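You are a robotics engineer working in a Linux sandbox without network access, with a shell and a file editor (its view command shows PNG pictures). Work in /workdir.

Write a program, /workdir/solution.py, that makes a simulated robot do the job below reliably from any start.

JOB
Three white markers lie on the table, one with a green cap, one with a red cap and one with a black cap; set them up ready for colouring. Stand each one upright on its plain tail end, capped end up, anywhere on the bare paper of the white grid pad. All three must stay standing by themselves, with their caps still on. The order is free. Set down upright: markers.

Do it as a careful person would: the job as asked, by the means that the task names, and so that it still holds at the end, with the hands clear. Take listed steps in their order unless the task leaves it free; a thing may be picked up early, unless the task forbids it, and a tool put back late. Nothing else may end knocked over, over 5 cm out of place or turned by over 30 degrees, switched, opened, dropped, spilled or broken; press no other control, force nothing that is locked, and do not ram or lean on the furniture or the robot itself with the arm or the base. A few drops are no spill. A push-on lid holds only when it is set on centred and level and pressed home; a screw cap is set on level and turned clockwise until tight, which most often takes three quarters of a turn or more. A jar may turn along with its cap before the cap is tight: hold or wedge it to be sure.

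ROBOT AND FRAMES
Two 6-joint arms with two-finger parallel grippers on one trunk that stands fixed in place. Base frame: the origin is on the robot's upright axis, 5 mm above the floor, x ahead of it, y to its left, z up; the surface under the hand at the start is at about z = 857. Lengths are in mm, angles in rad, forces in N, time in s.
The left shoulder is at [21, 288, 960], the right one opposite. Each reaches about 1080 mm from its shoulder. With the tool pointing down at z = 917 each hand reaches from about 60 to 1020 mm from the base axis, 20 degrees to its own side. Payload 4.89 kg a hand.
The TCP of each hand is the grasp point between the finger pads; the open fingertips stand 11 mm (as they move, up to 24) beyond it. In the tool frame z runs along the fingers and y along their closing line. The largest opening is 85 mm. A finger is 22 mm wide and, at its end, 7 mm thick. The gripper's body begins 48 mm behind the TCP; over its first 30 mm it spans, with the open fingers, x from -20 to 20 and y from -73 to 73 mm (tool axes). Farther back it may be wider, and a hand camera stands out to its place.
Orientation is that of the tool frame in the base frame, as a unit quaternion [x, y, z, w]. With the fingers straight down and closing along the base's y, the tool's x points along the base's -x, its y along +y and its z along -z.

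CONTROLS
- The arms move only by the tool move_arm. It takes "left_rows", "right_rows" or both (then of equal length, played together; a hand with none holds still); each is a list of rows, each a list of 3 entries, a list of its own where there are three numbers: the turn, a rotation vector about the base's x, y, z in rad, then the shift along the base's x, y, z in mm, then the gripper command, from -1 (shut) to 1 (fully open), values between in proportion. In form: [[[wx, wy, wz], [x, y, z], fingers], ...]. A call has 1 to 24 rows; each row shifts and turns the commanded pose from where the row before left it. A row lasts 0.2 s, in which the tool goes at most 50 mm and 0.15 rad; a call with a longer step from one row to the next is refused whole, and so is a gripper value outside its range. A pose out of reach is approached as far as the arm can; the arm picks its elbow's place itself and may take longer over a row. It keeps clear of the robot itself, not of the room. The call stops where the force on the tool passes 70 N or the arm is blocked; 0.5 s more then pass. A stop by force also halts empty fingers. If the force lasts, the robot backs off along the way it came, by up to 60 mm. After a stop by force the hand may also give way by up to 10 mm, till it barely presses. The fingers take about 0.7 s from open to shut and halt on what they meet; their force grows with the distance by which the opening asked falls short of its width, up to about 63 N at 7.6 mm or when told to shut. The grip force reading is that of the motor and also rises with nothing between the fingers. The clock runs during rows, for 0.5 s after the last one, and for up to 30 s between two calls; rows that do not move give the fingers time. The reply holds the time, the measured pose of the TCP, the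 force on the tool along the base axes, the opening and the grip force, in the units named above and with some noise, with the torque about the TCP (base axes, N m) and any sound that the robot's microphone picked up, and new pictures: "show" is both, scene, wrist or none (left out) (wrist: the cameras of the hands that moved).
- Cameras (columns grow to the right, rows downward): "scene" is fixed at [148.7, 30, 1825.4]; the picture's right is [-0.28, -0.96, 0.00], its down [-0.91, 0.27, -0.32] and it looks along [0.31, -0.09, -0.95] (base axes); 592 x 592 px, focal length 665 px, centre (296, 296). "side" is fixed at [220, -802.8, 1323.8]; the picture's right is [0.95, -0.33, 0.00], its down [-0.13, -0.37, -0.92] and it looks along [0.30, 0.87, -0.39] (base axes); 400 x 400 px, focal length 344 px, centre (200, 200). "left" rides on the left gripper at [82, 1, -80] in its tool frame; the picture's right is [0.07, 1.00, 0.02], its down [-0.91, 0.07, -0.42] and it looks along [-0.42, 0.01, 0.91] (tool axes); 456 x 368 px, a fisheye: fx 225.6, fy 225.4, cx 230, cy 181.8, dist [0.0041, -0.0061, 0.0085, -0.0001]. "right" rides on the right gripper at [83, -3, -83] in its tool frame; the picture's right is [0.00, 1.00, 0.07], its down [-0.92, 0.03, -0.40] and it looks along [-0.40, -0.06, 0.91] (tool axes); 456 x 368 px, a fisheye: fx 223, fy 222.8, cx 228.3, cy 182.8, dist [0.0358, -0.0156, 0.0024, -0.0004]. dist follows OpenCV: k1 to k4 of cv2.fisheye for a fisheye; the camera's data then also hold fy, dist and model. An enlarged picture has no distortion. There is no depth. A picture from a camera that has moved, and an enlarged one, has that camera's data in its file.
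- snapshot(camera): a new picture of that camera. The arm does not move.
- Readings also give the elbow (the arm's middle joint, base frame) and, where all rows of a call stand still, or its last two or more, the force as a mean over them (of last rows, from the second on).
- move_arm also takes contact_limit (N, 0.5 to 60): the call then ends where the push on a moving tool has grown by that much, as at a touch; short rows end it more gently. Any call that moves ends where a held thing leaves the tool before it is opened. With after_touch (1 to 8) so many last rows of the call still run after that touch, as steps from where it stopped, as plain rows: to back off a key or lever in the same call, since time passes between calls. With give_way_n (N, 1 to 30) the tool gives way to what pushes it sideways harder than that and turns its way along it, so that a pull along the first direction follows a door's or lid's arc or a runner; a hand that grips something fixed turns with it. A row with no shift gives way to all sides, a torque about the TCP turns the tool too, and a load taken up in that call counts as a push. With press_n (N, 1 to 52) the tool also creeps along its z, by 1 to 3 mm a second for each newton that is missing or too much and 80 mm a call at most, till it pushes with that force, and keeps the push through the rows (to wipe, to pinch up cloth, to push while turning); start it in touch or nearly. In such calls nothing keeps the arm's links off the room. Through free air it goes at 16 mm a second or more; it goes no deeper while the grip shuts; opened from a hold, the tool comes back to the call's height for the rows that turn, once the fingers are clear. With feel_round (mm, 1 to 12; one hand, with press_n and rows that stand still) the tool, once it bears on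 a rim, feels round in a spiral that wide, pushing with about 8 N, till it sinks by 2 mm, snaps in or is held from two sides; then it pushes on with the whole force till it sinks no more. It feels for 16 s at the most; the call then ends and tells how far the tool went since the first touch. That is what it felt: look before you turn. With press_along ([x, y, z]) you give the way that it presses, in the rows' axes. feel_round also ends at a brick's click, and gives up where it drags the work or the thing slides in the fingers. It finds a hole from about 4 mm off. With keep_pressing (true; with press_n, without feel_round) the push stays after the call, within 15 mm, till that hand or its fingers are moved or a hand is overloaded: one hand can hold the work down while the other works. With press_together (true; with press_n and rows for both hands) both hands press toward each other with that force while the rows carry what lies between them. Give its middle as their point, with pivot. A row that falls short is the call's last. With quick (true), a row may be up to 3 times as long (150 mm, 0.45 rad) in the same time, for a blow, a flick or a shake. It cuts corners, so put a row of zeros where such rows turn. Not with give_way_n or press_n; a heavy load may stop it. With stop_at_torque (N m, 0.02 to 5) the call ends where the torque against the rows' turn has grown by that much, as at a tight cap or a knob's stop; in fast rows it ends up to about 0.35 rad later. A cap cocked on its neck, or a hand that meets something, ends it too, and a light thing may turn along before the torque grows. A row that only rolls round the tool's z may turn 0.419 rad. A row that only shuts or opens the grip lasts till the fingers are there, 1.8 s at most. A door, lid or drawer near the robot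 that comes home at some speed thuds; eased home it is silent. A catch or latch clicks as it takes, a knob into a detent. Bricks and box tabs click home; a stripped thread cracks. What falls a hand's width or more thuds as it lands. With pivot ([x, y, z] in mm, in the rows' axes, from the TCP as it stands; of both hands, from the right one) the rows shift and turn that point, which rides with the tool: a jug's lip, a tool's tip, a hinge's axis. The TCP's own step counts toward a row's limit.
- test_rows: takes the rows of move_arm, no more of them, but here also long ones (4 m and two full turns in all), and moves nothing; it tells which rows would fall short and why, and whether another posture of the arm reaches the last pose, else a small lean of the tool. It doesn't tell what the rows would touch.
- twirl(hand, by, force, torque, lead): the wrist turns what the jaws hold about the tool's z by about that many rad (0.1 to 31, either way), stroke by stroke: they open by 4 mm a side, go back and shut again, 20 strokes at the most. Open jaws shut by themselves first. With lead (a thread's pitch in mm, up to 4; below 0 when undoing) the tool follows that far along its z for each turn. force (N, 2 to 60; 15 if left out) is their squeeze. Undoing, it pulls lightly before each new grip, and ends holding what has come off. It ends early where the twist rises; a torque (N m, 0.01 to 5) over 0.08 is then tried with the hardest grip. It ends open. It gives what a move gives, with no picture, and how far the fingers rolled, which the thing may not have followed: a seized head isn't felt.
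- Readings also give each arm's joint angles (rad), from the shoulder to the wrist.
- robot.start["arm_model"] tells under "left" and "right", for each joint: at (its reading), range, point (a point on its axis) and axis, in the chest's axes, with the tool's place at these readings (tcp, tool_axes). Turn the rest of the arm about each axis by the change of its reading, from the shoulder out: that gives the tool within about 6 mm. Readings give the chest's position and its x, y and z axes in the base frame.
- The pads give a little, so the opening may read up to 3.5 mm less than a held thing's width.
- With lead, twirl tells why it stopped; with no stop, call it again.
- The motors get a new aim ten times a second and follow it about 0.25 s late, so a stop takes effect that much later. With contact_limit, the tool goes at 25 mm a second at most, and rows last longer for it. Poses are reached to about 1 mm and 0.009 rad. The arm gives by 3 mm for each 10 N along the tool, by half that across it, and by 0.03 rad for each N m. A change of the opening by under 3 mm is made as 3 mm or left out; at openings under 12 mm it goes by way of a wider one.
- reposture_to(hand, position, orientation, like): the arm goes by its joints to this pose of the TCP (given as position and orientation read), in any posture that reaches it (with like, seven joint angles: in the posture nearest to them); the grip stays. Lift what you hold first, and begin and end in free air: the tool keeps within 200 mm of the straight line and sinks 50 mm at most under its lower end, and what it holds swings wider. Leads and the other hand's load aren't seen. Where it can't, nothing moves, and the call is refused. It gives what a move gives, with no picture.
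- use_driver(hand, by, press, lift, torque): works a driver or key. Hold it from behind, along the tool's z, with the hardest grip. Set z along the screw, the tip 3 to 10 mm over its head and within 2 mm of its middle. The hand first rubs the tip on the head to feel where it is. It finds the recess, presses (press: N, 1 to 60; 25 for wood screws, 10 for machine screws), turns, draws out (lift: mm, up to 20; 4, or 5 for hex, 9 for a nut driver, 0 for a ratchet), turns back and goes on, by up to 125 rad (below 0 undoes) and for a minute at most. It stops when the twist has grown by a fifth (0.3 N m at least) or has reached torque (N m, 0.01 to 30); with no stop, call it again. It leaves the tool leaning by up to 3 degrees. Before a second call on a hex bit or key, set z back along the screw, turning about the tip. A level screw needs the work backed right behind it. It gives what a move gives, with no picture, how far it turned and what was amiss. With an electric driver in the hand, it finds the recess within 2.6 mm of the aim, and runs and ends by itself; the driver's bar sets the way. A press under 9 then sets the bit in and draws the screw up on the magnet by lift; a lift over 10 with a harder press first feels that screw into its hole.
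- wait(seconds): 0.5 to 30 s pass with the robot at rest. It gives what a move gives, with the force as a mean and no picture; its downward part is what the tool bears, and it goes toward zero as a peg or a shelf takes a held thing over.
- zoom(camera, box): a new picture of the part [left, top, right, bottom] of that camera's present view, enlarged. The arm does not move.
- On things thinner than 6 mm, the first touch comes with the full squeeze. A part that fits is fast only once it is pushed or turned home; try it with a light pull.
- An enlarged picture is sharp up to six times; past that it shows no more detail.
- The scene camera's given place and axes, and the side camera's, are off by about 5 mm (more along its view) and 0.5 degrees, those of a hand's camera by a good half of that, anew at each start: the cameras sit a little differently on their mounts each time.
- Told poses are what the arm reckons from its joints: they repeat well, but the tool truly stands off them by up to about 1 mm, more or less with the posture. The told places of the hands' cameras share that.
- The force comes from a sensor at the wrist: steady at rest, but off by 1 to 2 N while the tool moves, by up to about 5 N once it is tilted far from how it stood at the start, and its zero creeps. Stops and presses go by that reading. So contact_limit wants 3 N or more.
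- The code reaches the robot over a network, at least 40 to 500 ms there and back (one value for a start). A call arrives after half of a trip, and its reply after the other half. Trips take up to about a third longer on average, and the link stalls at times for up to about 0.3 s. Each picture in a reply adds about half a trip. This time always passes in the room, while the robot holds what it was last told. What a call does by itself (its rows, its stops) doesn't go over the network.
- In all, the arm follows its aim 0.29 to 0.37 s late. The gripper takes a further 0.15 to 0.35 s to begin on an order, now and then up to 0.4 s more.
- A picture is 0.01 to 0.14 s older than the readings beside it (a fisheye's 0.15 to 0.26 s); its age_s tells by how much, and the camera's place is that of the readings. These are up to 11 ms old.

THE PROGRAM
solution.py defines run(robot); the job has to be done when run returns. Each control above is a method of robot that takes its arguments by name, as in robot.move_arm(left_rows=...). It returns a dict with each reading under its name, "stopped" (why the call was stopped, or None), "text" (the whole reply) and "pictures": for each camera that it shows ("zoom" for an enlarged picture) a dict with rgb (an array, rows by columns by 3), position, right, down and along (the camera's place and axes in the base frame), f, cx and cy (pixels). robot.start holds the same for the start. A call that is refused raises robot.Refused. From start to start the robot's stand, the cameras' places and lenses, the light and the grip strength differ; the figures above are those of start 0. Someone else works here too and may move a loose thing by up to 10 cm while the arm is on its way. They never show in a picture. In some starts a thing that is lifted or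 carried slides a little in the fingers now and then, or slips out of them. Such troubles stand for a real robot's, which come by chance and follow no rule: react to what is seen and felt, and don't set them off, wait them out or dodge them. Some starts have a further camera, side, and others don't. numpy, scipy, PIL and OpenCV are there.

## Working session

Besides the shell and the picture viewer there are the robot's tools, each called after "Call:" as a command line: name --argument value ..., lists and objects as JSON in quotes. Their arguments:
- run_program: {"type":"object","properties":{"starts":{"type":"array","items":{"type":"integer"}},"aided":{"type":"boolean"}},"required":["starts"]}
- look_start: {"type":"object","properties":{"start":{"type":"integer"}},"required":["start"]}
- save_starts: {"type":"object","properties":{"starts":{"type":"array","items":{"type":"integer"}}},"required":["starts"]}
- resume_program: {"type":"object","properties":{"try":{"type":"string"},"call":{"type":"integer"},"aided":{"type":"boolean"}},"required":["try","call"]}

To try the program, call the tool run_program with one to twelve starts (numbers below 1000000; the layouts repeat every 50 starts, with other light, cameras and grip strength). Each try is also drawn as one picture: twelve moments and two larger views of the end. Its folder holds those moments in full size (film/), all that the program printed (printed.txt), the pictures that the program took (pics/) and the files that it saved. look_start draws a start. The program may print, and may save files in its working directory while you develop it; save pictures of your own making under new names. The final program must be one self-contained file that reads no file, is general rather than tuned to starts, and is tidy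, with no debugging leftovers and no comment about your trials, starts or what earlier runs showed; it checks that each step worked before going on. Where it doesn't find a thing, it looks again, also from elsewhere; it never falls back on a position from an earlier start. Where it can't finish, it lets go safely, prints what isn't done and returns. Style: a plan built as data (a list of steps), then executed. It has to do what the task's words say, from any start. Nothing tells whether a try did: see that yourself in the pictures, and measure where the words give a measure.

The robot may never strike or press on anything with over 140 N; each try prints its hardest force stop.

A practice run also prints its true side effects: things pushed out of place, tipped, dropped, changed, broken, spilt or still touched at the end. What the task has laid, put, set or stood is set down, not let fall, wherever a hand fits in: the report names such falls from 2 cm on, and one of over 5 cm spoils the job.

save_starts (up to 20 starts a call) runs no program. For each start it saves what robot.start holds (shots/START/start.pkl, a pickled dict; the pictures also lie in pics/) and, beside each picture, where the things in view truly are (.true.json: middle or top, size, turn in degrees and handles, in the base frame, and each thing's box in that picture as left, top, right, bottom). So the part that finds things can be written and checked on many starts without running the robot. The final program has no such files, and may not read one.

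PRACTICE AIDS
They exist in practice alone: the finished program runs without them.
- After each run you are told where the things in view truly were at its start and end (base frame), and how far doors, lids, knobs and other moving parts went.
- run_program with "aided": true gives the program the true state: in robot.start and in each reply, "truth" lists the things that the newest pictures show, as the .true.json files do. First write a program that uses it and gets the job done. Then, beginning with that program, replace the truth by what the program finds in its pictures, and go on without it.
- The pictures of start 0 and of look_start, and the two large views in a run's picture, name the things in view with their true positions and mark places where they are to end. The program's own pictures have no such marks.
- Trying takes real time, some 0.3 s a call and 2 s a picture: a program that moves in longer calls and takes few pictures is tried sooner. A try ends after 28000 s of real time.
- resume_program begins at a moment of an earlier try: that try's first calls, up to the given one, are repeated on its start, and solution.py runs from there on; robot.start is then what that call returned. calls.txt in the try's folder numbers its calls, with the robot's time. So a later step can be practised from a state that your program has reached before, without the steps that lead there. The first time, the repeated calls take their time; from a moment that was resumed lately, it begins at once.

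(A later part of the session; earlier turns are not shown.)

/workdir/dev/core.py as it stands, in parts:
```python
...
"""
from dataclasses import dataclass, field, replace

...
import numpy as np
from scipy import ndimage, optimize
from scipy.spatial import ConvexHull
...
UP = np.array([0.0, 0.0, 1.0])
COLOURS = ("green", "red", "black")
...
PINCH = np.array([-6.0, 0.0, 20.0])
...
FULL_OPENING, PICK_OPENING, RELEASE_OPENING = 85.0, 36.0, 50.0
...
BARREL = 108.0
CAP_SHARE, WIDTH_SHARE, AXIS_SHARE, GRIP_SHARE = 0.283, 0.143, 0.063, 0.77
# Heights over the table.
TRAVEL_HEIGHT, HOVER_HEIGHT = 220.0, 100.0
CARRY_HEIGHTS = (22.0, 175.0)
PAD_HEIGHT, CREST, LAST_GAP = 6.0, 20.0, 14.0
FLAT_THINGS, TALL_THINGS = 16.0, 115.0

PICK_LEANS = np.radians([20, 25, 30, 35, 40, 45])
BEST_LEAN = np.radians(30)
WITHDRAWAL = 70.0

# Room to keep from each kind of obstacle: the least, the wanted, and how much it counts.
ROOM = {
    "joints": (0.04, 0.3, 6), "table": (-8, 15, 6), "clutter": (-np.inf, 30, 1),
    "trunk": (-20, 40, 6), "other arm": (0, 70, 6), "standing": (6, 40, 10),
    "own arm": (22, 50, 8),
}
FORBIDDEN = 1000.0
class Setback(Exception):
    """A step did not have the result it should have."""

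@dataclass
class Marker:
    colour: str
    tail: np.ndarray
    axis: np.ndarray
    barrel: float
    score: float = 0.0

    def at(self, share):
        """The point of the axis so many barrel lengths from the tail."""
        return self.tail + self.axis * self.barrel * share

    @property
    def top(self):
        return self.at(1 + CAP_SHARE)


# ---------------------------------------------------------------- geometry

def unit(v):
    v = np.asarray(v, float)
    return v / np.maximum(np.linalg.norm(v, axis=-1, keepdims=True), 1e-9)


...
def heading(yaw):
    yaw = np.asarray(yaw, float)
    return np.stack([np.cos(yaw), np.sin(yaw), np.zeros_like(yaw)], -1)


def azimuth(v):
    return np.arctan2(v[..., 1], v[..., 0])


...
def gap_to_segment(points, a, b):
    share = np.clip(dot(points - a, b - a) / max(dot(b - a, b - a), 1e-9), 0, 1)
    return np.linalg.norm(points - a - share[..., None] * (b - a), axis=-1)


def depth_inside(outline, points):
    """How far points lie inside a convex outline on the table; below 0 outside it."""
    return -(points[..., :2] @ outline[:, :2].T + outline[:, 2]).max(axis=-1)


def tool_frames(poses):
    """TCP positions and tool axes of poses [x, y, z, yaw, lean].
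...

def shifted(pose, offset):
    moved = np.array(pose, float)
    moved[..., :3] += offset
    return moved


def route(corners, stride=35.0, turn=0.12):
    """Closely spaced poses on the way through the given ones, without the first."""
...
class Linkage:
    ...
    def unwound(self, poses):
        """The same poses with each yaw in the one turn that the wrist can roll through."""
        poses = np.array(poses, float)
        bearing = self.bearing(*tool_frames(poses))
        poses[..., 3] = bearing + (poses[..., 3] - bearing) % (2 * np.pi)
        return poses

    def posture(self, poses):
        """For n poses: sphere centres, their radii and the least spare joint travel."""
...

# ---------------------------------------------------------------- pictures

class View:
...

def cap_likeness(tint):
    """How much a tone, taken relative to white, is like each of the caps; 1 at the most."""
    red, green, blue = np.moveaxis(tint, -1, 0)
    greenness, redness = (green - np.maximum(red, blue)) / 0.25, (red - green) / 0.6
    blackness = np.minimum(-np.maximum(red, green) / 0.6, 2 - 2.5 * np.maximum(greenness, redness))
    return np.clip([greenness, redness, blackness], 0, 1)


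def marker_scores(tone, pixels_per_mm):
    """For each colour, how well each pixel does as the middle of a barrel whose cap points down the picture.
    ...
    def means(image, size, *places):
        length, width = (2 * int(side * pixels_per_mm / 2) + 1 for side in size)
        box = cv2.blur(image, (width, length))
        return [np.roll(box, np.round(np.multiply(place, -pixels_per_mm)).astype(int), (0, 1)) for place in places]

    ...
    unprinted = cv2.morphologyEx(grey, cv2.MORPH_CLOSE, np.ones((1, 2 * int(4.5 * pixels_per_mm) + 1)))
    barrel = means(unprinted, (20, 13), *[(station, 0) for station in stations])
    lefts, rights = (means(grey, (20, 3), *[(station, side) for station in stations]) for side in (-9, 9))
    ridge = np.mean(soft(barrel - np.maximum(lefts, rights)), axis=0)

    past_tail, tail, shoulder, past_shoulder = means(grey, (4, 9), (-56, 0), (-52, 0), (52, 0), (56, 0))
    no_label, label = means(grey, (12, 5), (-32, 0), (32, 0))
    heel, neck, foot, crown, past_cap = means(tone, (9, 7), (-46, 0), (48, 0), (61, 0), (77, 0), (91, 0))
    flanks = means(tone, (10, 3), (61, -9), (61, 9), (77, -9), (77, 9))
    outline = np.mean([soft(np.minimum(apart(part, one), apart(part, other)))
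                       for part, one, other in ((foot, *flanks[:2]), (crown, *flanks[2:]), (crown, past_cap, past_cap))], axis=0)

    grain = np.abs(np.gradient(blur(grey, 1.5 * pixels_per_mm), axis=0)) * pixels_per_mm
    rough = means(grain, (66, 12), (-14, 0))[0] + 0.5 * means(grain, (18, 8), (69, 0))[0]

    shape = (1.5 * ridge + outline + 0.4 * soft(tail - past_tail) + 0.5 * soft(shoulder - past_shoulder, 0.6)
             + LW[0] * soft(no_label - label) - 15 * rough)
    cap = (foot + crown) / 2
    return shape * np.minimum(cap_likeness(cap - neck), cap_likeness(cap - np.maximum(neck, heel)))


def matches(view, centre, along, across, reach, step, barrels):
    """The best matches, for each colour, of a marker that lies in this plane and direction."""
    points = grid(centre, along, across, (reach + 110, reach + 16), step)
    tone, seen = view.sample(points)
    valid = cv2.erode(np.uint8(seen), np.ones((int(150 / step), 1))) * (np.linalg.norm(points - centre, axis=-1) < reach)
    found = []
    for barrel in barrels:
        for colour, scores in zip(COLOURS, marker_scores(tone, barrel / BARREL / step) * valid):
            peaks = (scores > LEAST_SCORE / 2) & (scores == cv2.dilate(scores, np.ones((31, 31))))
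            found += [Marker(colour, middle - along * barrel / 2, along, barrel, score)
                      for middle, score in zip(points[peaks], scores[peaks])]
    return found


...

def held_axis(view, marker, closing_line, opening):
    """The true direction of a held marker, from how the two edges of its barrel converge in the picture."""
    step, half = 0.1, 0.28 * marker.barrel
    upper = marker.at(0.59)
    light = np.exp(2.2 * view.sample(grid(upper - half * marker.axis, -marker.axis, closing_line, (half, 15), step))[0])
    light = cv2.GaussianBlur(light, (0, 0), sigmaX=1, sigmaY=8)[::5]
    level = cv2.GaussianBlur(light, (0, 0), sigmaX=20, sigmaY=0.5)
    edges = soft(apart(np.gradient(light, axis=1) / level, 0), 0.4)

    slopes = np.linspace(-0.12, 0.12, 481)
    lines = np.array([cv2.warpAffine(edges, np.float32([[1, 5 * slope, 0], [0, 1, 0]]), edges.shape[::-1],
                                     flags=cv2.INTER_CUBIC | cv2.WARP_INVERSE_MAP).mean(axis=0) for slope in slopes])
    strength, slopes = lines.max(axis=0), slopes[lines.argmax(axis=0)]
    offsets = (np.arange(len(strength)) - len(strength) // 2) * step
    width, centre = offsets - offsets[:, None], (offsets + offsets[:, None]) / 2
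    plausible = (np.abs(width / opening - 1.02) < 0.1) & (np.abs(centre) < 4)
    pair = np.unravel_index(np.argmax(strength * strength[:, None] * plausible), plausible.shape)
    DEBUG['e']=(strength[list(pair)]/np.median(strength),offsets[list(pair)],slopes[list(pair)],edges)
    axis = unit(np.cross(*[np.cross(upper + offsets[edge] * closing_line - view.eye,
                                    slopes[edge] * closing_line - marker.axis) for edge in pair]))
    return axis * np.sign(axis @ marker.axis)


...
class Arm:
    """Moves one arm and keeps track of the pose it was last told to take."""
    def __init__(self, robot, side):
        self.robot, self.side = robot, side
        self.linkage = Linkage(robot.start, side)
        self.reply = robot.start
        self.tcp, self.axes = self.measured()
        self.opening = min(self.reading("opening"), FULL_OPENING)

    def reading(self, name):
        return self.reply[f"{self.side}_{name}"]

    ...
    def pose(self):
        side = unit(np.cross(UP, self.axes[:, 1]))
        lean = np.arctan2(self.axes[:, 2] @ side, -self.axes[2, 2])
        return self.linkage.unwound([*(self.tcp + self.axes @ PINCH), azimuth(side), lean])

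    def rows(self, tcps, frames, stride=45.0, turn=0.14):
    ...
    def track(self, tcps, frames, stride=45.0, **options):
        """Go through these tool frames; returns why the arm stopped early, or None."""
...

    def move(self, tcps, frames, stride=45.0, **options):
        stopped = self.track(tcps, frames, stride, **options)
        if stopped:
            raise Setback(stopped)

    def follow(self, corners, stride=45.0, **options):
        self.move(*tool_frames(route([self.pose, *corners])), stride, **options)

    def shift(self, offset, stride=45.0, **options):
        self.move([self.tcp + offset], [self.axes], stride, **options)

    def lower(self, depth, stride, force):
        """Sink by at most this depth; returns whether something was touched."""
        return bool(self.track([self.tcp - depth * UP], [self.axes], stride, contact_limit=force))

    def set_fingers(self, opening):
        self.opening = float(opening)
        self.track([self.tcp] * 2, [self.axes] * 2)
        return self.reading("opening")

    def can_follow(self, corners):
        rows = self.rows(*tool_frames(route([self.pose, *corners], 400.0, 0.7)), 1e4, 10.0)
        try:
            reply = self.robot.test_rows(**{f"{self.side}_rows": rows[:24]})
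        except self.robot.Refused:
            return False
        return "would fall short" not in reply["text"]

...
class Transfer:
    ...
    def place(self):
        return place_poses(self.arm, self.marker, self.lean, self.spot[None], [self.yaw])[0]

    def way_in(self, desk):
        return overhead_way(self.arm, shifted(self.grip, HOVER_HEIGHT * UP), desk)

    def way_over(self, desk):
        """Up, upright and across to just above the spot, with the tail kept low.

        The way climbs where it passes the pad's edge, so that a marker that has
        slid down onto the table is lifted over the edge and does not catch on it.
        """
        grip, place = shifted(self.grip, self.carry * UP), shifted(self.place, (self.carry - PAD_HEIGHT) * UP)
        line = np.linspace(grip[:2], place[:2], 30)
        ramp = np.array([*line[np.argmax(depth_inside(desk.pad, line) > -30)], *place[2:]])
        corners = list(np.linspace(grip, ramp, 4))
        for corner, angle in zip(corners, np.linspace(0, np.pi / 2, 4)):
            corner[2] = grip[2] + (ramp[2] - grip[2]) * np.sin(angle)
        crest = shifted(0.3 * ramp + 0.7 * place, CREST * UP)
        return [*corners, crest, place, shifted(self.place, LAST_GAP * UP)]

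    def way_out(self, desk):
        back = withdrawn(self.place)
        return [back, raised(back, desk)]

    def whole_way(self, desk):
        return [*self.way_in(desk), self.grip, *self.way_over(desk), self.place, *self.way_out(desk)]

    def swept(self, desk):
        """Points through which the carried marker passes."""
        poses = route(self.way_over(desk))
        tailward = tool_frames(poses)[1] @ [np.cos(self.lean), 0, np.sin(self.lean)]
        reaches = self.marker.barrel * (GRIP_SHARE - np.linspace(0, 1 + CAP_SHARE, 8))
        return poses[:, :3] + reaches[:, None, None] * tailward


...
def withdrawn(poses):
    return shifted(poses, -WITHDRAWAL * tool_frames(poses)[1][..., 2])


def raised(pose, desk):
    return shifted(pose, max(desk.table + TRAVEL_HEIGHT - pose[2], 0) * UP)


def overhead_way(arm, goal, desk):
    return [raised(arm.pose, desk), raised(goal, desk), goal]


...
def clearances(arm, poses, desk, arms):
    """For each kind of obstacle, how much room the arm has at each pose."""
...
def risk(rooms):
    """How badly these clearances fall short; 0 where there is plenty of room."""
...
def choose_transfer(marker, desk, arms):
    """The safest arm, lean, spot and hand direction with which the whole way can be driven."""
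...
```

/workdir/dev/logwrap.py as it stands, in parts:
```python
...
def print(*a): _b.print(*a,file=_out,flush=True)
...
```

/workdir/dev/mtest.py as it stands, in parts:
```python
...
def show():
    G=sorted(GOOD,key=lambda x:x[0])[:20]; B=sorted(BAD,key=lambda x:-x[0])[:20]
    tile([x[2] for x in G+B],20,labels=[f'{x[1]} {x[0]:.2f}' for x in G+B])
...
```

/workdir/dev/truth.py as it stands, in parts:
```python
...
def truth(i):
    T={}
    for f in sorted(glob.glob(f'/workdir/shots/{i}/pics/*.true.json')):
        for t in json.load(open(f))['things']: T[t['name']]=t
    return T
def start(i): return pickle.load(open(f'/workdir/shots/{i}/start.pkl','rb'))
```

View /workdir/dev/m.png

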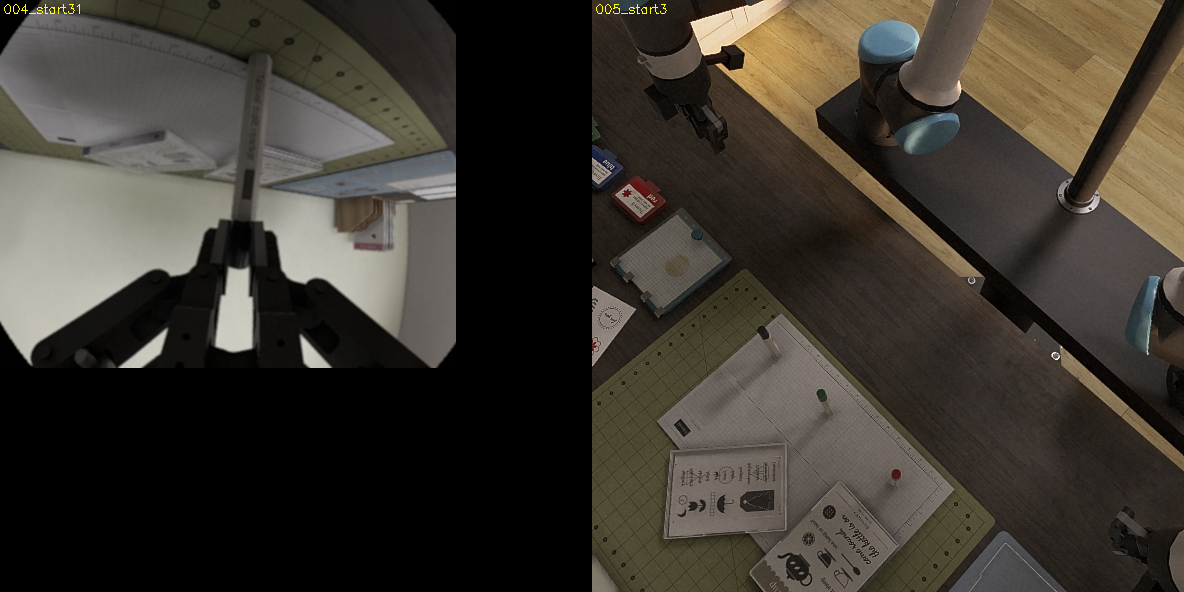

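```bash
cd /workdir && cat > src/20_view.py <<'EOF'
# ---------------------------------------------------------------- pictures

class View:
    """A picture together with its camera. A tone is the logarithm of a colour."""

    def __init__(self, picture):
        self.tone = np.log(np.asarray(picture["rgb"], np.float32) + 8)
        self.clear = np.ones(self.tone.shape[:2], np.uint8)
        self.eye = np.array(picture["position"], float)
        self.axes = np.array([picture["right"], picture["down"], picture["along"]], float)
        self.focal = np.array([picture["f"], picture.get("fy", picture["f"])], float)
        self.centre = np.array([picture["cx"], picture["cy"]], float)
        self.fisheye = picture.get("model") == "fisheye"
        self.dist = np.append(picture.get("dist", []), np.zeros(5))

    def project(self, points):
        """Pixels of base-frame points; those far off the camera's axis are put outside the picture."""
        ray = (np.asarray(points, float) - self.eye) @ self.axes.T
        flat = ray[..., :2] / np.maximum(ray[..., 2:], 1e-3)
        radius = np.maximum(np.hypot(flat[..., :1], flat[..., 1:]), 1e-9)
        angle = np.arctan(radius)
        if self.fisheye:
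            flat = flat / radius * angle * np.polyval([*self.dist[3::-1], 1], angle ** 2)
        else:
            flat = flat * np.polyval([*self.dist[[4, 1, 0]], 1], np.minimum(radius, 1) ** 2)
        return np.where(angle < 1.0, flat * self.focal + self.centre, -1e3)

    def sample(self, points):
        """Tones at a 2-d array of base-frame points, and which of them the picture shows."""
        pixels = np.float32(self.project(points) - 0.5)
        return (cv2.remap(self.tone, pixels, None, cv2.INTER_LINEAR, borderMode=cv2.BORDER_REPLICATE),
                cv2.remap(self.clear, pixels, None, cv2.INTER_NEAREST) > 0)

    def ignore_spheres(self, centres, radii):
        sizes = radii * self.focal[0] / np.maximum((centres - self.eye) @ self.axes[2], radii)
        for (column, row), size in zip(self.project(centres), sizes):
            cv2.circle(self.clear, (int(column), int(row)), int(size), 0, -1)

    def ignore_fingers(self):
        self.clear[int(self.centre[1]):] = 0
        return self


def grid(centre, along, across, reach, step):
    """Points of a plane: rows step along one direction, columns along the other."""
    rows, columns = (np.arange(-int(half / step), int(half / step) + 1) * step for half in reach)
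    return centre + rows[:, None, None] * along + columns[:, None] * across


def level_grid(centre, height, reach, step):
    return grid(np.append(centre[:2], height), heading(0), heading(np.pi / 2), (reach, reach), step)


def blur(image, sigma):
    return cv2.GaussianBlur(image, (0, 0), sigma)


def greyed(tone):
    return cv2.transform(tone, np.full((1, 3), 1 / 3, np.float32))


def apart(tone, other):
    return np.sqrt(greyed((tone - other) ** 2))


def soft(contrast, half=0.2):
    """A contrast squeezed into -1..1, so that no single feature outweighs the others."""
    return contrast / (np.abs(contrast) + half)


EOF
cat > src/25_desk.py <<'EOF'
# ---------------------------------------------------------------- seeing the desk

def detail(view, points):
    """The fine pattern that a view shows on a plane, evened in strength; 0 where it is not seen."""
    tone, seen = view.sample(points)
    pattern = blur(greyed(tone), 1.0) - blur(greyed(tone), 3.0)
    return pattern / np.sqrt(blur(pattern ** 2, 4.0) + 1e-3) * ndimage.binary_erosion(seen, iterations=3)


def find_table(first, second):
    """The height of the level plane on which two views from one hand camera agree best."""
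    def agreement(height, step):
        points = level_grid(first.eye, height, first.eye[2] - height, step * (first.eye[2] - height))
        a, b = detail(first, points), detail(second, points)
        return np.sum(a * b) / (np.sum((a ** 2 + b ** 2)[a * b != 0]) + 100)

    rough = max(first.eye[2] - np.geomspace(150, 700, 80), key=lambda height: agreement(height, 0.02))
    return max(rough + np.arange(-12, 13), key=lambda height: agreement(height, 0.01))


def find_offset(view, hand_views, centre, height):
    """The level shift of a fixed camera that makes it agree with the hand cameras about the table."""
    step, border = 3.0, 13
    points = level_grid(centre, height, DESK_REACH, step)
    close = sum(detail(hand_view, points) for hand_view in hand_views)[border:-border, border:-border]
    match = cv2.matchTemplate(detail(view, points), close, cv2.TM_CCORR)
    shift = border - np.array(np.unravel_index(match.argmax(), match.shape))
    return step * np.append(shift, 0) * (np.abs(shift).max() < border)


def find_paper(view, centre, height):
    """The corners of the pad's outline and spots [x, y, z, clearance] on its bare paper, or None.

    The pad is the wide, pale area with blank stretches that lies on the olive mat.
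    """
    step = 2.0
    points = level_grid(centre, height, DESK_REACH, step)
    tone, seen = view.sample(points)
    edges = blur(np.hypot(*np.gradient(blur(greyed(tone), 1.5))), 2.0)
    tone = blur(tone, 1.2)

    def away_from(mask):
        return step * ndimage.distance_transform_edt(~mask)

    blanks, count = ndimage.label(away_from((edges > FAINT_EDGE) | ~seen) > 25)
    best_share, pad = 0.45, np.zeros_like(seen)
    for blank in (blanks == label for label in range(1, count + 1)):
        red, green, blue = np.moveaxis(tone - np.median(tone[blank], axis=0), -1, 0)
        olive = green - blue > 0.2
        pale = seen & ~olive & (green > -0.7) & (blue - red < 0.35)
        parts = ndimage.label(cv2.morphologyEx(np.uint8(pale), cv2.MORPH_OPEN, np.ones((13, 13))))[0]
        area = ndimage.binary_fill_holes(np.isin(parts, parts[blank & (parts > 0)]))
        rim = seen & (np.abs(away_from(area) - 5) < 2)
        share = np.sum(rim & olive & (blue < -0.35)) / (rim.sum() + 200)
        if share > best_share and area.sum() * step ** 2 > LEAST_PAD_AREA:
            best_share, pad = share, area

    margin = away_from(~pad)
    edges[margin < RULER_WIDTH] = 0
    clearance = np.min([margin, away_from(edges > FAINT_EDGE) - 5, away_from(edges > BOLD_EDGE) - 20], axis=0)
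    spots = np.dstack([points, clearance])[::8, ::8].reshape(-1, 4)
    spots = spots[spots[:, 3] > LEAST_CLEARANCE]
    if len(spots) == 0:
        return None
    return points[pad][ConvexHull(points[pad][:, :2]).vertices], spots


EOF
rm src/32_desk.py
python - <<'EOF'
s=open('src/30_markers.py').read()
a=s.index('def cap_likeness'); b=s.index('def matches')
body=s[a:b].replace('LW[0]','0.3')
body=body.replace('''    flanks = means(tone, (10, 3), (61, -9), (61, 9), (77, -9), (77, 9))
    outline = np.mean([soft(np.minimum(apart(part, one), apart(part, other)))
                       for part, one, other in ((foot, *flanks[:2]), (crown, *flanks[2:]), (crown, past_cap, past_cap))], axis=0)
''','''    outline = soft(apart(crown, past_cap)) / 3
    for part, station in ((foot, 61), (crown, 77)):
        left, right = means(tone, (10, 3), (station, -9), (station, 9))
        outline += soft(np.minimum(apart(part, left), apart(part, right))) / 3
''')
h=open('src/31_held.py').read()
held=h[h.index('def held_axis'):]
held=''.join(l for l in held.splitlines(True) if 'DEBUG' not in l)
open('src/30_markers.py','w').write('# ---------------------------------------------------------------- seeing the markers\n\n'+body+'''def matches(view, centre, reach, step, yaws, barrels):
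    """Likely markers that lie level, with one of these directions and sizes; the best comes first."""
    found = []
    for yaw in yaws:
        axis = heading(yaw)
        points = grid(centre, axis, np.cross(UP, axis), (reach + 110, reach + 16), step)
        tone, seen = view.sample(points)
        valid = cv2.erode(np.uint8(seen), np.ones((int(130 / step), 1)))
        valid[np.linalg.norm(points - centre, axis=-1) > reach] = 0
        for barrel in barrels:
            for colour, scores in zip(COLOURS, marker_scores(tone, barrel / BARREL / step) * valid):
                peaks = (scores > LEAST_SCORE[colour] / 2) & (scores == cv2.dilate(scores, np.ones((31, 31))))
                found += [Marker(colour, middle - axis * barrel / 2, axis, barrel, score)
                          for middle, score in zip(points[peaks], scores[peaks])]
    return sorted(found, key=lambda marker: -marker.score)


def refined(view, guess):
    for reach, turns, sizes in ((9, [-4, -2, 0, 2, 4], [0.92, 1, 1.08]), (3, [-1, 0, 1], [0.97, 1, 1.03])):
        near = matches(view, guess.at(0.5), reach, 0.7,
                       azimuth(guess.axis) + np.radians(turns), np.multiply(sizes, guess.barrel))
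        guess = next((marker for marker in near if marker.colour == guess.colour), replace(guess, score=0))
    return guess


def find_lying(view, colours, centre, reach, standing=()):
    """The markers of these colours that lie level within reach of the centre, at its height."""
    def explained(guess, others):
        sight = unit(guess.at(0.7) - view.eye)
        return any(gap_to_segment(sight, unit(other.tail - view.eye), unit(other.top - view.eye))
                   < 8 / np.linalg.norm(other.tail - view.eye) for other in others)

    rough = matches(view, centre, reach, 2.0, np.radians(np.arange(0, 360, 5)), [BARREL])
    markers = {}
    for colour in COLOURS:
        guesses = []
        for guess in rough:
            if guess.colour == colour and len(guesses) < 4:
                repeated = any(guess.is_near(other, 20) for other in guesses)
                if not repeated and not explained(guess, [*markers.values(), *standing]):
                    guesses.append(guess)
        best = max((refined(view, guess) for guess in guesses), key=lambda marker: marker.score, default=None)
        if best and best.score > LEAST_SCORE[colour]:
            markers[colour] = best
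    return {colour: marker for colour, marker in markers.items() if colour in colours}


def seen_standing(view, marker):
    """Whether the cap shows where it is when the marker stands."""
    cap = marker.at(1 + CAP_SHARE / 2)
    across = unit(np.cross(cap - view.eye, UP))
    tone, seen = view.sample(grid(cap, unit(np.cross(across, cap - view.eye)), across, (7, 20), 1.0))
    white = np.percentile(view.sample(grid(marker.at(0.5), UP, across, (45, 14), 1.0))[0], 75, axis=(0, 1))
    tone = blur(tone, 1.5)
    middle, left, right = tone[:, 11:-11], tone[:, :-22], tone[:, 22:]
    likeness = cap_likeness(middle - white)[COLOURS.index(marker.colour)]
    return seen.all() and np.max(likeness * soft(np.minimum(apart(middle, left), apart(middle, right)))) > 0.5


'''+held+'\n\n')
import os; os.remove('src/31_held.py')

s=open('src/00_head.py').read()
s=s.replace("from scipy import ndimage, optimize","from scipy import ndimage")
s=s.replace("from dataclasses import dataclass, field, replace","from collections import Counter\nfrom dataclasses import dataclass, field, replace")
s=s.replace('''TRAVEL_HEIGHT, HOVER_HEIGHT = 220.0, 100.0
CARRY_HEIGHTS = (22.0, 175.0)
PAD_HEIGHT, CREST, LAST_GAP = 6.0, 20.0, 14.0
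FLAT_THINGS, TALL_THINGS = 16.0, 115.0
''','''PARK_HEIGHT, TRAVEL_HEIGHT, HOVER_HEIGHT, FEEL_HEIGHT = 280.0, 220.0, 100.0, 32.0
CARRY_HEIGHTS = (22.0, 175.0)
PAD_HEIGHT, FLAT_THINGS, TALL_THINGS = 6.0, 16.0, 115.0

# What the pictures have to show.
DESK_REACH, MARKER_REACH = 560.0, 400.0
FAINT_EDGE, BOLD_EDGE = 0.026, 0.06
LEAST_PAD_AREA, RULER_WIDTH, LEAST_CLEARANCE = 230.0 ** 2, 28.0, 32.0
LEAST_SCORE = {"green": 1.35, "red": 1.35, "black": 1.6}
''')
s=s.replace("WITHDRAWAL = 70.0\n","WITHDRAWAL = 70.0\nTOLERATED_TILT = np.radians(2.5)\nMOST_ATTEMPTS = 6\n")
s=s.replace('''        return self.at(1 + CAP_SHARE)
''','''        return self.at(1 + CAP_SHARE)

    def is_near(self, other, distance):
        return np.linalg.norm([self.tail - other.tail, self.top - other.top], axis=1).max() < distance
''')
open('src/00_head.py','w').write(s)

s=open('src/10_geometry.py').read()
s=s.replace('''def depth_inside(outline, points):
    """How far points lie inside a convex outline on the table; below 0 outside it."""
    return -(points[..., :2] @ outline[:, :2].T + outline[:, 2]).max(axis=-1)
''','''def depth_inside(corners, points):
    """How far points lie inside the convex outline round these corners, seen from above; below 0 outside."""
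    sides = ConvexHull(corners[:, :2]).equations
    return -(points[..., :2] @ sides[:, :2].T + sides[:, 2]).max(axis=-1)
''')
s=s.replace('''def shifted(pose''','''def pose_of(tcp, axes):
    side = unit(np.cross(UP, axes[:, 1]))
    return np.array([*(tcp + axes @ PINCH), azimuth(side), np.arctan2(axes[:, 2] @ side, -axes[2, 2])])


def shifted(pose''')
open('src/10_geometry.py','w').write(s)

s=open('src/40_arm.py').read()
s=s.replace('''        side = unit(np.cross(UP, self.axes[:, 1]))
        lean = np.arctan2(self.axes[:, 2] @ side, -self.axes[2, 2])
        return self.linkage.unwound([*(self.tcp + self.axes @ PINCH), azimuth(side), lean])
''','''        return self.linkage.unwound(pose_of(self.tcp, self.axes))

    @property
    def holding(self):
        return self.opening == 0 and self.reading("opening") > 6
''')
s=s.replace('''        self.opening = min(self.reading("opening"), FULL_OPENING)
''','''        self.opening = min(self.reading("opening"), FULL_OPENING)
        self.camera = View(robot.start["pictures"][side])
        self.camera.eye, self.camera.axes = (self.camera.eye - self.tcp) @ self.axes, self.camera.axes @ self.axes
''')
s=s.replace('''    def move(self, tcps, frames, stride=45.0, **options):
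        stopped = self.track(tcps, frames, stride, **options)''','''    def move(self, tcps, frames, stride=45.0):
        stopped = self.track(tcps, frames, stride)''')
s=s.replace('''    def follow(self, corners, stride=45.0, **options):
        self.move(*tool_frames(route([self.pose, *corners])), stride, **options)

    def shift(self, offset, stride=45.0, **options):
        self.move([self.tcp + offset], [self.axes], stride, **options)

    def lower(self, depth, stride, force):
        """Sink by at most this depth; returns whether something was touched."""
        return bool(self.track([self.tcp - depth * UP], [self.axes], stride, contact_limit=force))
''','''    def follow(self, corners, stride=45.0):
        self.move(*tool_frames(route([self.pose, *corners])), stride)

    def shift(self, offset):
        self.move([self.tcp + offset], [self.axes])

    def lower_to_touch(self, depth):
        self.track([self.tcp - depth * UP], [self.axes], stride=1.3, contact_limit=3.5)
        if not self.reply["stopped"]:
            raise Setback("nothing was felt below the hand")
''')
s=s.replace('''        self.track([self.tcp] * 2, [self.axes] * 2)
        return self.reading("opening")
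''','''        self.track([self.tcp] * 2, [self.axes] * 2)
''')
s=s.rstrip('\n')+'''

    def close_up(self, marker, shares, margin):
        """An enlarged view of this stretch of a marker."""
        points = [marker.at(share) + side * self.axes[:, 1] for share in shares for side in (-margin, margin)]
        pixels = self.camera.project((points - self.tcp) @ self.axes)
        pixels = np.clip(pixels, 0, self.camera.clear.shape[::-1]).astype(int)
        box = [*pixels.min(axis=0).tolist(), *pixels.max(axis=0).tolist()]
        return View(self.robot.zoom(camera=self.side, box=box)["pictures"]["zoom"])


'''
open('src/40_arm.py','w').write(s)

s=open('src/50_plan.py').read()
a=s.index('@dataclass\nclass Desk'); b=s.index('@dataclass\nclass Transfer')
s=s[:a]+'''@dataclass
class Desk:
    """What is known about the workplace."""
    table: float = None
    pad: np.ndarray = None
    spots: np.ndarray = None
    lying: dict = field(default_factory=dict)
    standing: dict = field(default_factory=dict)

    @property
    def open_area(self):
        """Corners of the part that is taken to be free of tall things: the pad, the markers and the way there."""
        ring = 55 * heading(np.arange(8) * np.pi / 4)
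        corners = np.vstack([self.pad, *(end + ring for marker in self.lying.values()
                                         for end in (marker.tail, marker.top))])
        return np.vstack([corners, corners * [0, 1, 1]])


'''+s[b:]
a=s.index('    def way_over'); b=s.index('        tailward')
s=s[:a]+'''    def way_over(self, desk):
        """Up, upright and across to above the spot, with the tail kept low.

        The way climbs before the pad's edge, so that a marker that has slid down
        onto the table is lifted over the edge and does not catch on it.
        """
        grip, above = shifted(self.grip, self.carry * UP), shifted(self.place, FEEL_HEIGHT * UP)
        line = np.linspace(grip[:2], above[:2], 30)
        upright = [*line[np.argmax(depth_inside(desk.pad, line) > -30)], grip[2], *above[3:]]
        turn = np.linspace(grip, upright, 4)
        turn[:, 2] += (GRIP_SHARE - AXIS_SHARE) * self.marker.barrel * np.sin(np.linspace(0, np.pi / 2, 4))
        across = np.array([turn[-1], above])
        across[:, 2] = across[:, 2].max()
        return [*turn, *across, above]

    def whole_way(self, desk):
        back = withdrawn(self.place)
        return [*self.way_in(desk), self.grip, *self.way_over(desk), self.place, back, raised(back, desk)]

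    def swept(self, desk):
        """Points through which the carried marker passes."""
        poses = route(self.way_over(desk))
'''+s[b:]
open('src/50_plan.py','w').write(s)
EOF
cat > src/60_job.py <<'EOF'
# ---------------------------------------------------------------- the steps

class Job:
    """The steps of the job. Each one checks its result and raises a Setback if that is amiss."""

    def __init__(self, robot):
        self.robot = robot
        self.arms = [Arm(robot, "left"), Arm(robot, "right")]
        self.middle = np.mean([arm.tcp for arm in self.arms], axis=0)
        self.desk = Desk()
        self.scene_offset = np.zeros(3)
        self.transfer = None
        self.unseen = set(COLOURS)
        self.attempts = Counter()

    def execute(self, plan):
        for step, *arguments in plan:
            try:
                getattr(self, step)(*arguments)
            except (Setback, self.robot.Refused) as trouble:
                raise Setback(f"{step.replace('_', ' ')}: {trouble}") from trouble

    def scene_view(self):
        view = View(self.robot.snapshot(camera="scene")["pictures"]["scene"])
        view.eye += self.scene_offset
        for arm in self.arms:
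            centres, radii, _ = arm.linkage.posture(arm.pose[None])
            view.ignore_spheres(centres[0], radii)
        return view

    def high_pose(self, arm, x, y):
        return arm.linkage.unwound([x, y, self.desk.table + PARK_HEIGHT, np.pi, 0])

    def views(self):
        """The scene camera's view and then, for as long as more are wanted, the hands' from above the desk."""
        yield self.scene_view()
        for forward in (50, -150):
            for arm, sideways in zip(self.arms, (110, -110)):
                lookout = self.high_pose(arm, self.middle[0] + forward, self.middle[1] + sideways)
                if arm.can_follow([lookout]):
                    arm.follow([lookout])
                    view = arm.view()
                    self.park()
                    yield view

    def measure_table(self):
        """Each hand takes two pictures from different places; both have to find the same height."""
        before = [arm.view().ignore_fingers() for arm in self.arms]
        for offset in ([-80, 0, 30], [100, 0, 0], [-60, 60, 20]):
            for arm in self.arms:
                arm.shift(offset)
            after = [arm.view().ignore_fingers() for arm in self.arms]
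            heights = [find_table(*pair) for pair in zip(before, after)]
            if np.ptp(heights) < 20:
                self.desk.table = np.mean(heights)
                self.scene_offset = find_offset(self.scene_view(), before + after, self.middle, self.desk.table)
                return
            before = after
        raise Setback("the hand cameras disagree")

    def park(self):
        for arm in self.arms:
            goal = self.high_pose(arm, arm.linkage.base[0] + 400, arm.linkage.base[1])
            if np.linalg.norm(goal - arm.pose) > 1:
                arm.opening = PICK_OPENING
                arm.follow(overhead_way(arm, goal, self.desk))

    def survey(self):
        """Find the bare paper and account for every marker, standing or lying."""
        desk, paper = self.desk, None
        desk.lying, self.unseen = {}, set(COLOURS)
        for view in self.views():
            paper = paper or find_paper(view, self.middle, desk.table + PAD_HEIGHT)
            desk.pad, desk.spots = paper or (desk.pad, desk.spots)
            self.unseen -= {colour for colour, marker in desk.standing.items() if seen_standing(view, marker)}
            if self.unseen:
                centre = np.append(self.middle[:2], desk.table + AXIS_SHARE * BARREL)
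                desk.lying.update(find_lying(view, self.unseen, centre, MARKER_REACH, desk.standing.values()))
                desk.standing = {colour: marker for colour, marker in desk.standing.items() if colour not in desk.lying}
                self.unseen -= set(desk.lying)
            if paper and not self.unseen:
                break
        if desk.pad is None:
            raise Setback("the grid pad was not found")

    def look_closely(self):
        """Where the hand camera now sees the marker that it is reaching for."""
        arm, marker = self.transfer.arm, self.transfer.marker
        found = find_lying(arm.close_up(marker, (-0.3, 1.55), 40), [marker.colour], marker.at(0.5), 30)
        if not found:
            raise Setback(f"the {marker.colour} marker is not where it was seen")
        return found[marker.colour]

    def reach_for(self, colour):
        self.attempts[colour] += 1
        if colour not in self.desk.lying:
            raise Setback(f"the {colour} marker was not found")
        for _ in range(3):
            self.park()
            self.transfer = transfer = choose_transfer(self.desk.lying[colour], self.desk, self.arms)
            transfer.arm.follow(transfer.way_in(self.desk))
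            self.desk.lying[colour] = seen = self.look_closely()
            if seen.is_near(transfer.marker, 25):
                transfer.marker = seen
                return
        raise Setback(f"the {colour} marker does not stay where it is seen")

    def pick_up(self):
        """Feel for the surface with the open fingers astride the marker, then pinch it."""
        transfer, arm, marker = self.transfer, self.transfer.arm, self.transfer.marker
        arm.follow([shifted(transfer.grip, FEEL_HEIGHT * UP)])
        if np.linalg.norm(self.look_closely().at(GRIP_SHARE) - marker.at(GRIP_SHARE)) > 8:
            raise Setback(f"the {marker.colour} marker has moved")
        arm.lower_to_touch(FEEL_HEIGHT + 20)
        arm.shift(2 * UP)
        arm.set_fingers(0)
        if not 0.7 < arm.reading("opening") / (WIDTH_SHARE * marker.barrel) < 1.2:
            raise Setback(f"the fingers did not close on the {marker.colour} marker")

        rise = (arm.pose - transfer.grip)[2]
        transfer.marker = replace(marker, tail=marker.tail + rise * UP)
        if depth_inside(self.desk.pad, arm.pose) < -20 and abs(rise) < 10:
            self.desk.table += rise
            transfer.spot = transfer.spot + rise * UP

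    def check_hold(self):
        if not self.transfer.arm.holding:
            raise Setback("the marker slipped out")

    def carry(self):
        way = self.transfer.way_over(self.desk)
        self.transfer.arm.follow(way[:-3])
        self.transfer.arm.follow(way[-3:], stride=25)
        self.check_hold()

    def straighten(self):
        """If the held marker leans, lift it a little and turn it upright; returns whether it leaned."""
        arm, barrel = self.transfer.arm, self.transfer.marker.barrel
        pinch = arm.pose[:3]
        held = replace(self.transfer.marker, tail=pinch - GRIP_SHARE * barrel * UP, axis=UP)
        axis = held_axis(arm.close_up(held, (-0.03, 0.63), 18), held, arm.axes[:, 1], arm.reading("opening"))
        tilt = np.arccos(min(axis[2], 1))
        if tilt < TOLERATED_TILT:
            return False
        axes = Rotation.from_rotvec(unit(np.cross(axis, UP)) * tilt).as_matrix() @ arm.axes
        tcp = pinch + (5 + 1.2 * barrel * (1 - axis[2])) * UP - axes @ PINCH
        pose = arm.linkage.unwound(pose_of(tcp, axes))
        if risk(clearances(arm, pose[None], self.desk, self.arms))[0] > FORBIDDEN:
            raise Setback("the marker has turned too far in the fingers")
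        arm.move([tcp], [axes])
        return True

    def set_down(self):
        """Lower the marker until it touches the paper and is seen to be upright there."""
        arm, level = self.transfer.arm, self.transfer.place[2]
        self.straighten()
        for _ in range(4):
            arm.lower_to_touch(arm.pose[2] - level + 15)
            if arm.pose[2] > level + 6:
                arm.lower_to_touch(arm.pose[2] - level + 15)
            self.check_hold()
            if not self.straighten():
                return
        raise Setback("the marker does not come upright")

    def let_go(self):
        arm = self.transfer.arm
        stood = self.note_as_standing()
        arm.set_fingers(arm.reading("opening") + 7)
        arm.set_fingers(RELEASE_OPENING)
        arm.follow([withdrawn(arm.pose)], stride=20)
        self.transfer = None
        if not seen_standing(arm.view(), stood):
            raise Setback(f"the {stood.colour} marker is not seen standing")

    def note_as_standing(self):
        """Expect the marker on the paper under the fingers; each survey checks that anew."""
        marker = self.transfer.marker
        tail = np.append(self.transfer.arm.pose[:2], self.transfer.spot[2])
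        self.desk.standing[marker.colour] = replace(marker, tail=tail, axis=UP)
        return self.desk.standing[marker.colour]

    def free_hand(self):
        """After a setback: lay a marker that is still held back where it came from, open and draw back."""
        if not self.transfer:
            return
        transfer, arm = self.transfer, self.transfer.arm
        if arm.holding and arm.pose[2] > transfer.grip[2] + 15:
            way = route(transfer.way_over(self.desk))
            reached = np.argmin(np.linalg.norm(way - arm.pose, axis=1))
            try:
                arm.follow(shifted(way[reached::-1], 10 * UP))
            finally:
                arm.track([arm.tcp - (arm.pose[2] - self.desk.table) * UP], [arm.axes], stride=2, contact_limit=4)
                arm.set_fingers(PICK_OPENING)
        elif np.linalg.norm(arm.pose[:2] - transfer.spot[:2]) < 10:
            self.note_as_standing()
        arm.set_fingers(PICK_OPENING)
        arm.follow([withdrawn(arm.pose)], stride=20)
        self.transfer = None

    def report(self):
        desk, undone = self.desk, []
        for colour in COLOURS:
            if colour in self.unseen:
                undone.append(f"the {colour} marker could not be seen")
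            elif colour not in desk.standing:
                undone.append(f"the {colour} marker is not standing")
            elif depth_inside(desk.pad, desk.standing[colour].tail) < 8:
                undone.append(f"the {colour} marker stands off the pad")
        print("Not done: " + "; ".join(undone) if undone else "All three markers stand on the pad.")


# ---------------------------------------------------------------- the plan

PREPARATION = [("measure_table",), ("park",), ("survey",)]
RECOVERY = [("free_hand",), ("park",), ("survey",)]


def build_plan(job):
    """The steps for the markers that still lie, the one nearest to the pad's middle first."""
    middle = (job.desk.pad.min(axis=0) + job.desk.pad.max(axis=0)) / 2
    plan = []
    for marker in sorted(job.desk.lying.values(), key=lambda marker: np.linalg.norm(marker.at(0.64) - middle)):
        if job.attempts[marker.colour] < MOST_ATTEMPTS:
            plan += [("reach_for", marker.colour), ("pick_up",), ("carry",), ("set_down",), ("let_go",),
                     ("park",), ("survey",)]
    return plan


def run(robot):
    job = Job(robot)
    try:
        job.execute(PREPARATION)
        while plan := build_plan(job):
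            try:
                job.execute(plan)
            except Setback as setback:
                print(f"Setback in {setback}")
                job.execute(RECOVERY)
    except Setback as setback:
        print(f"Stopped in {setback}")
    job.report()
EOF
cat > dev/trace.py <<'EOF'


# ---- dev tracing
def _trace(name,fmt):
    f=globals()[name]
    def g(*a,**k):
        r=f(*a,**k); print('   ',name,fmt(a,r)); return r
    globals()[name]=g
def _m(m): return f"{m.colour[0]}{np.round(m.at(.64)).astype(int).tolist()} a{np.degrees(azimuth(m.axis)):.0f} L{m.barrel:.0f} s{m.score:.2f}"
def _describe(tr,d,arms):
    m=tr.marker; cl={k:v.min() for k,v in clearances(tr.arm,route(tr.whole_way(d)),d,arms).items()}
    return f"{m.colour} {'far ' if m.axis[0]>0 else 'near'} {tr.arm.side[0]} l{np.degrees(tr.lean):.0f} dir{(np.degrees(tr.yaw))-180:4.0f} s{np.round(tr.spot)} T{d.table:.0f} {'HI ' if tr.carry>50 else ''}"+' '.join(f'{k[:2]}{v:.2g}' for k,v in cl.items() if v<ROOM[k][1]*.7)
_trace('find_table',lambda a,r:round(r,1))
_trace('find_offset',lambda a,r:r)
_trace('find_paper',lambda a,r:r and len(r[1]))
_trace('find_lying',lambda a,r:' | '.join(map(_m,r.values())))
_trace('seen_standing',lambda a,r:(a[1].colour,bool(r)))
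_trace('held_axis',lambda a,r:f"tilt {np.degrees(np.arccos(r[2])):.1f} open {a[3]}")
_trace('choose_transfer',lambda a,r:_describe(r,a[1],a[2]))
EOF
cat > dev/build.sh <<'EOF'
cd /workdir; cat src/*.py > dev/core.py; cat src/*.py dev/trace.py "$@" dev/logwrap.py > solution.py; python -c "import ast;ast.parse(open('solution.py').read())"
EOF
sh dev/build.sh; python - <<'EOF'
import sys; sys.path.insert(0,'dev')
from core import *
from truth import *
r=[]
for i in range(40):
    s=start(i);T=truth(i); mid=(np.array(s['left_position'])+s['right_position'])/2
    r.append([*(T['grid paper pad']['centre']-mid)[:2],max(np.linalg.norm((T[c+' marker']['centre']-mid)[:2]) for c in COLOURS)])
print(np.percentile(r,[0,50,100],axis=0).round())
EOF
python --version
```

```text
[[-85. -53. 153.]
 [125.   8. 240.]
 [311. 118. 374.]]
Python 3.13.15
```

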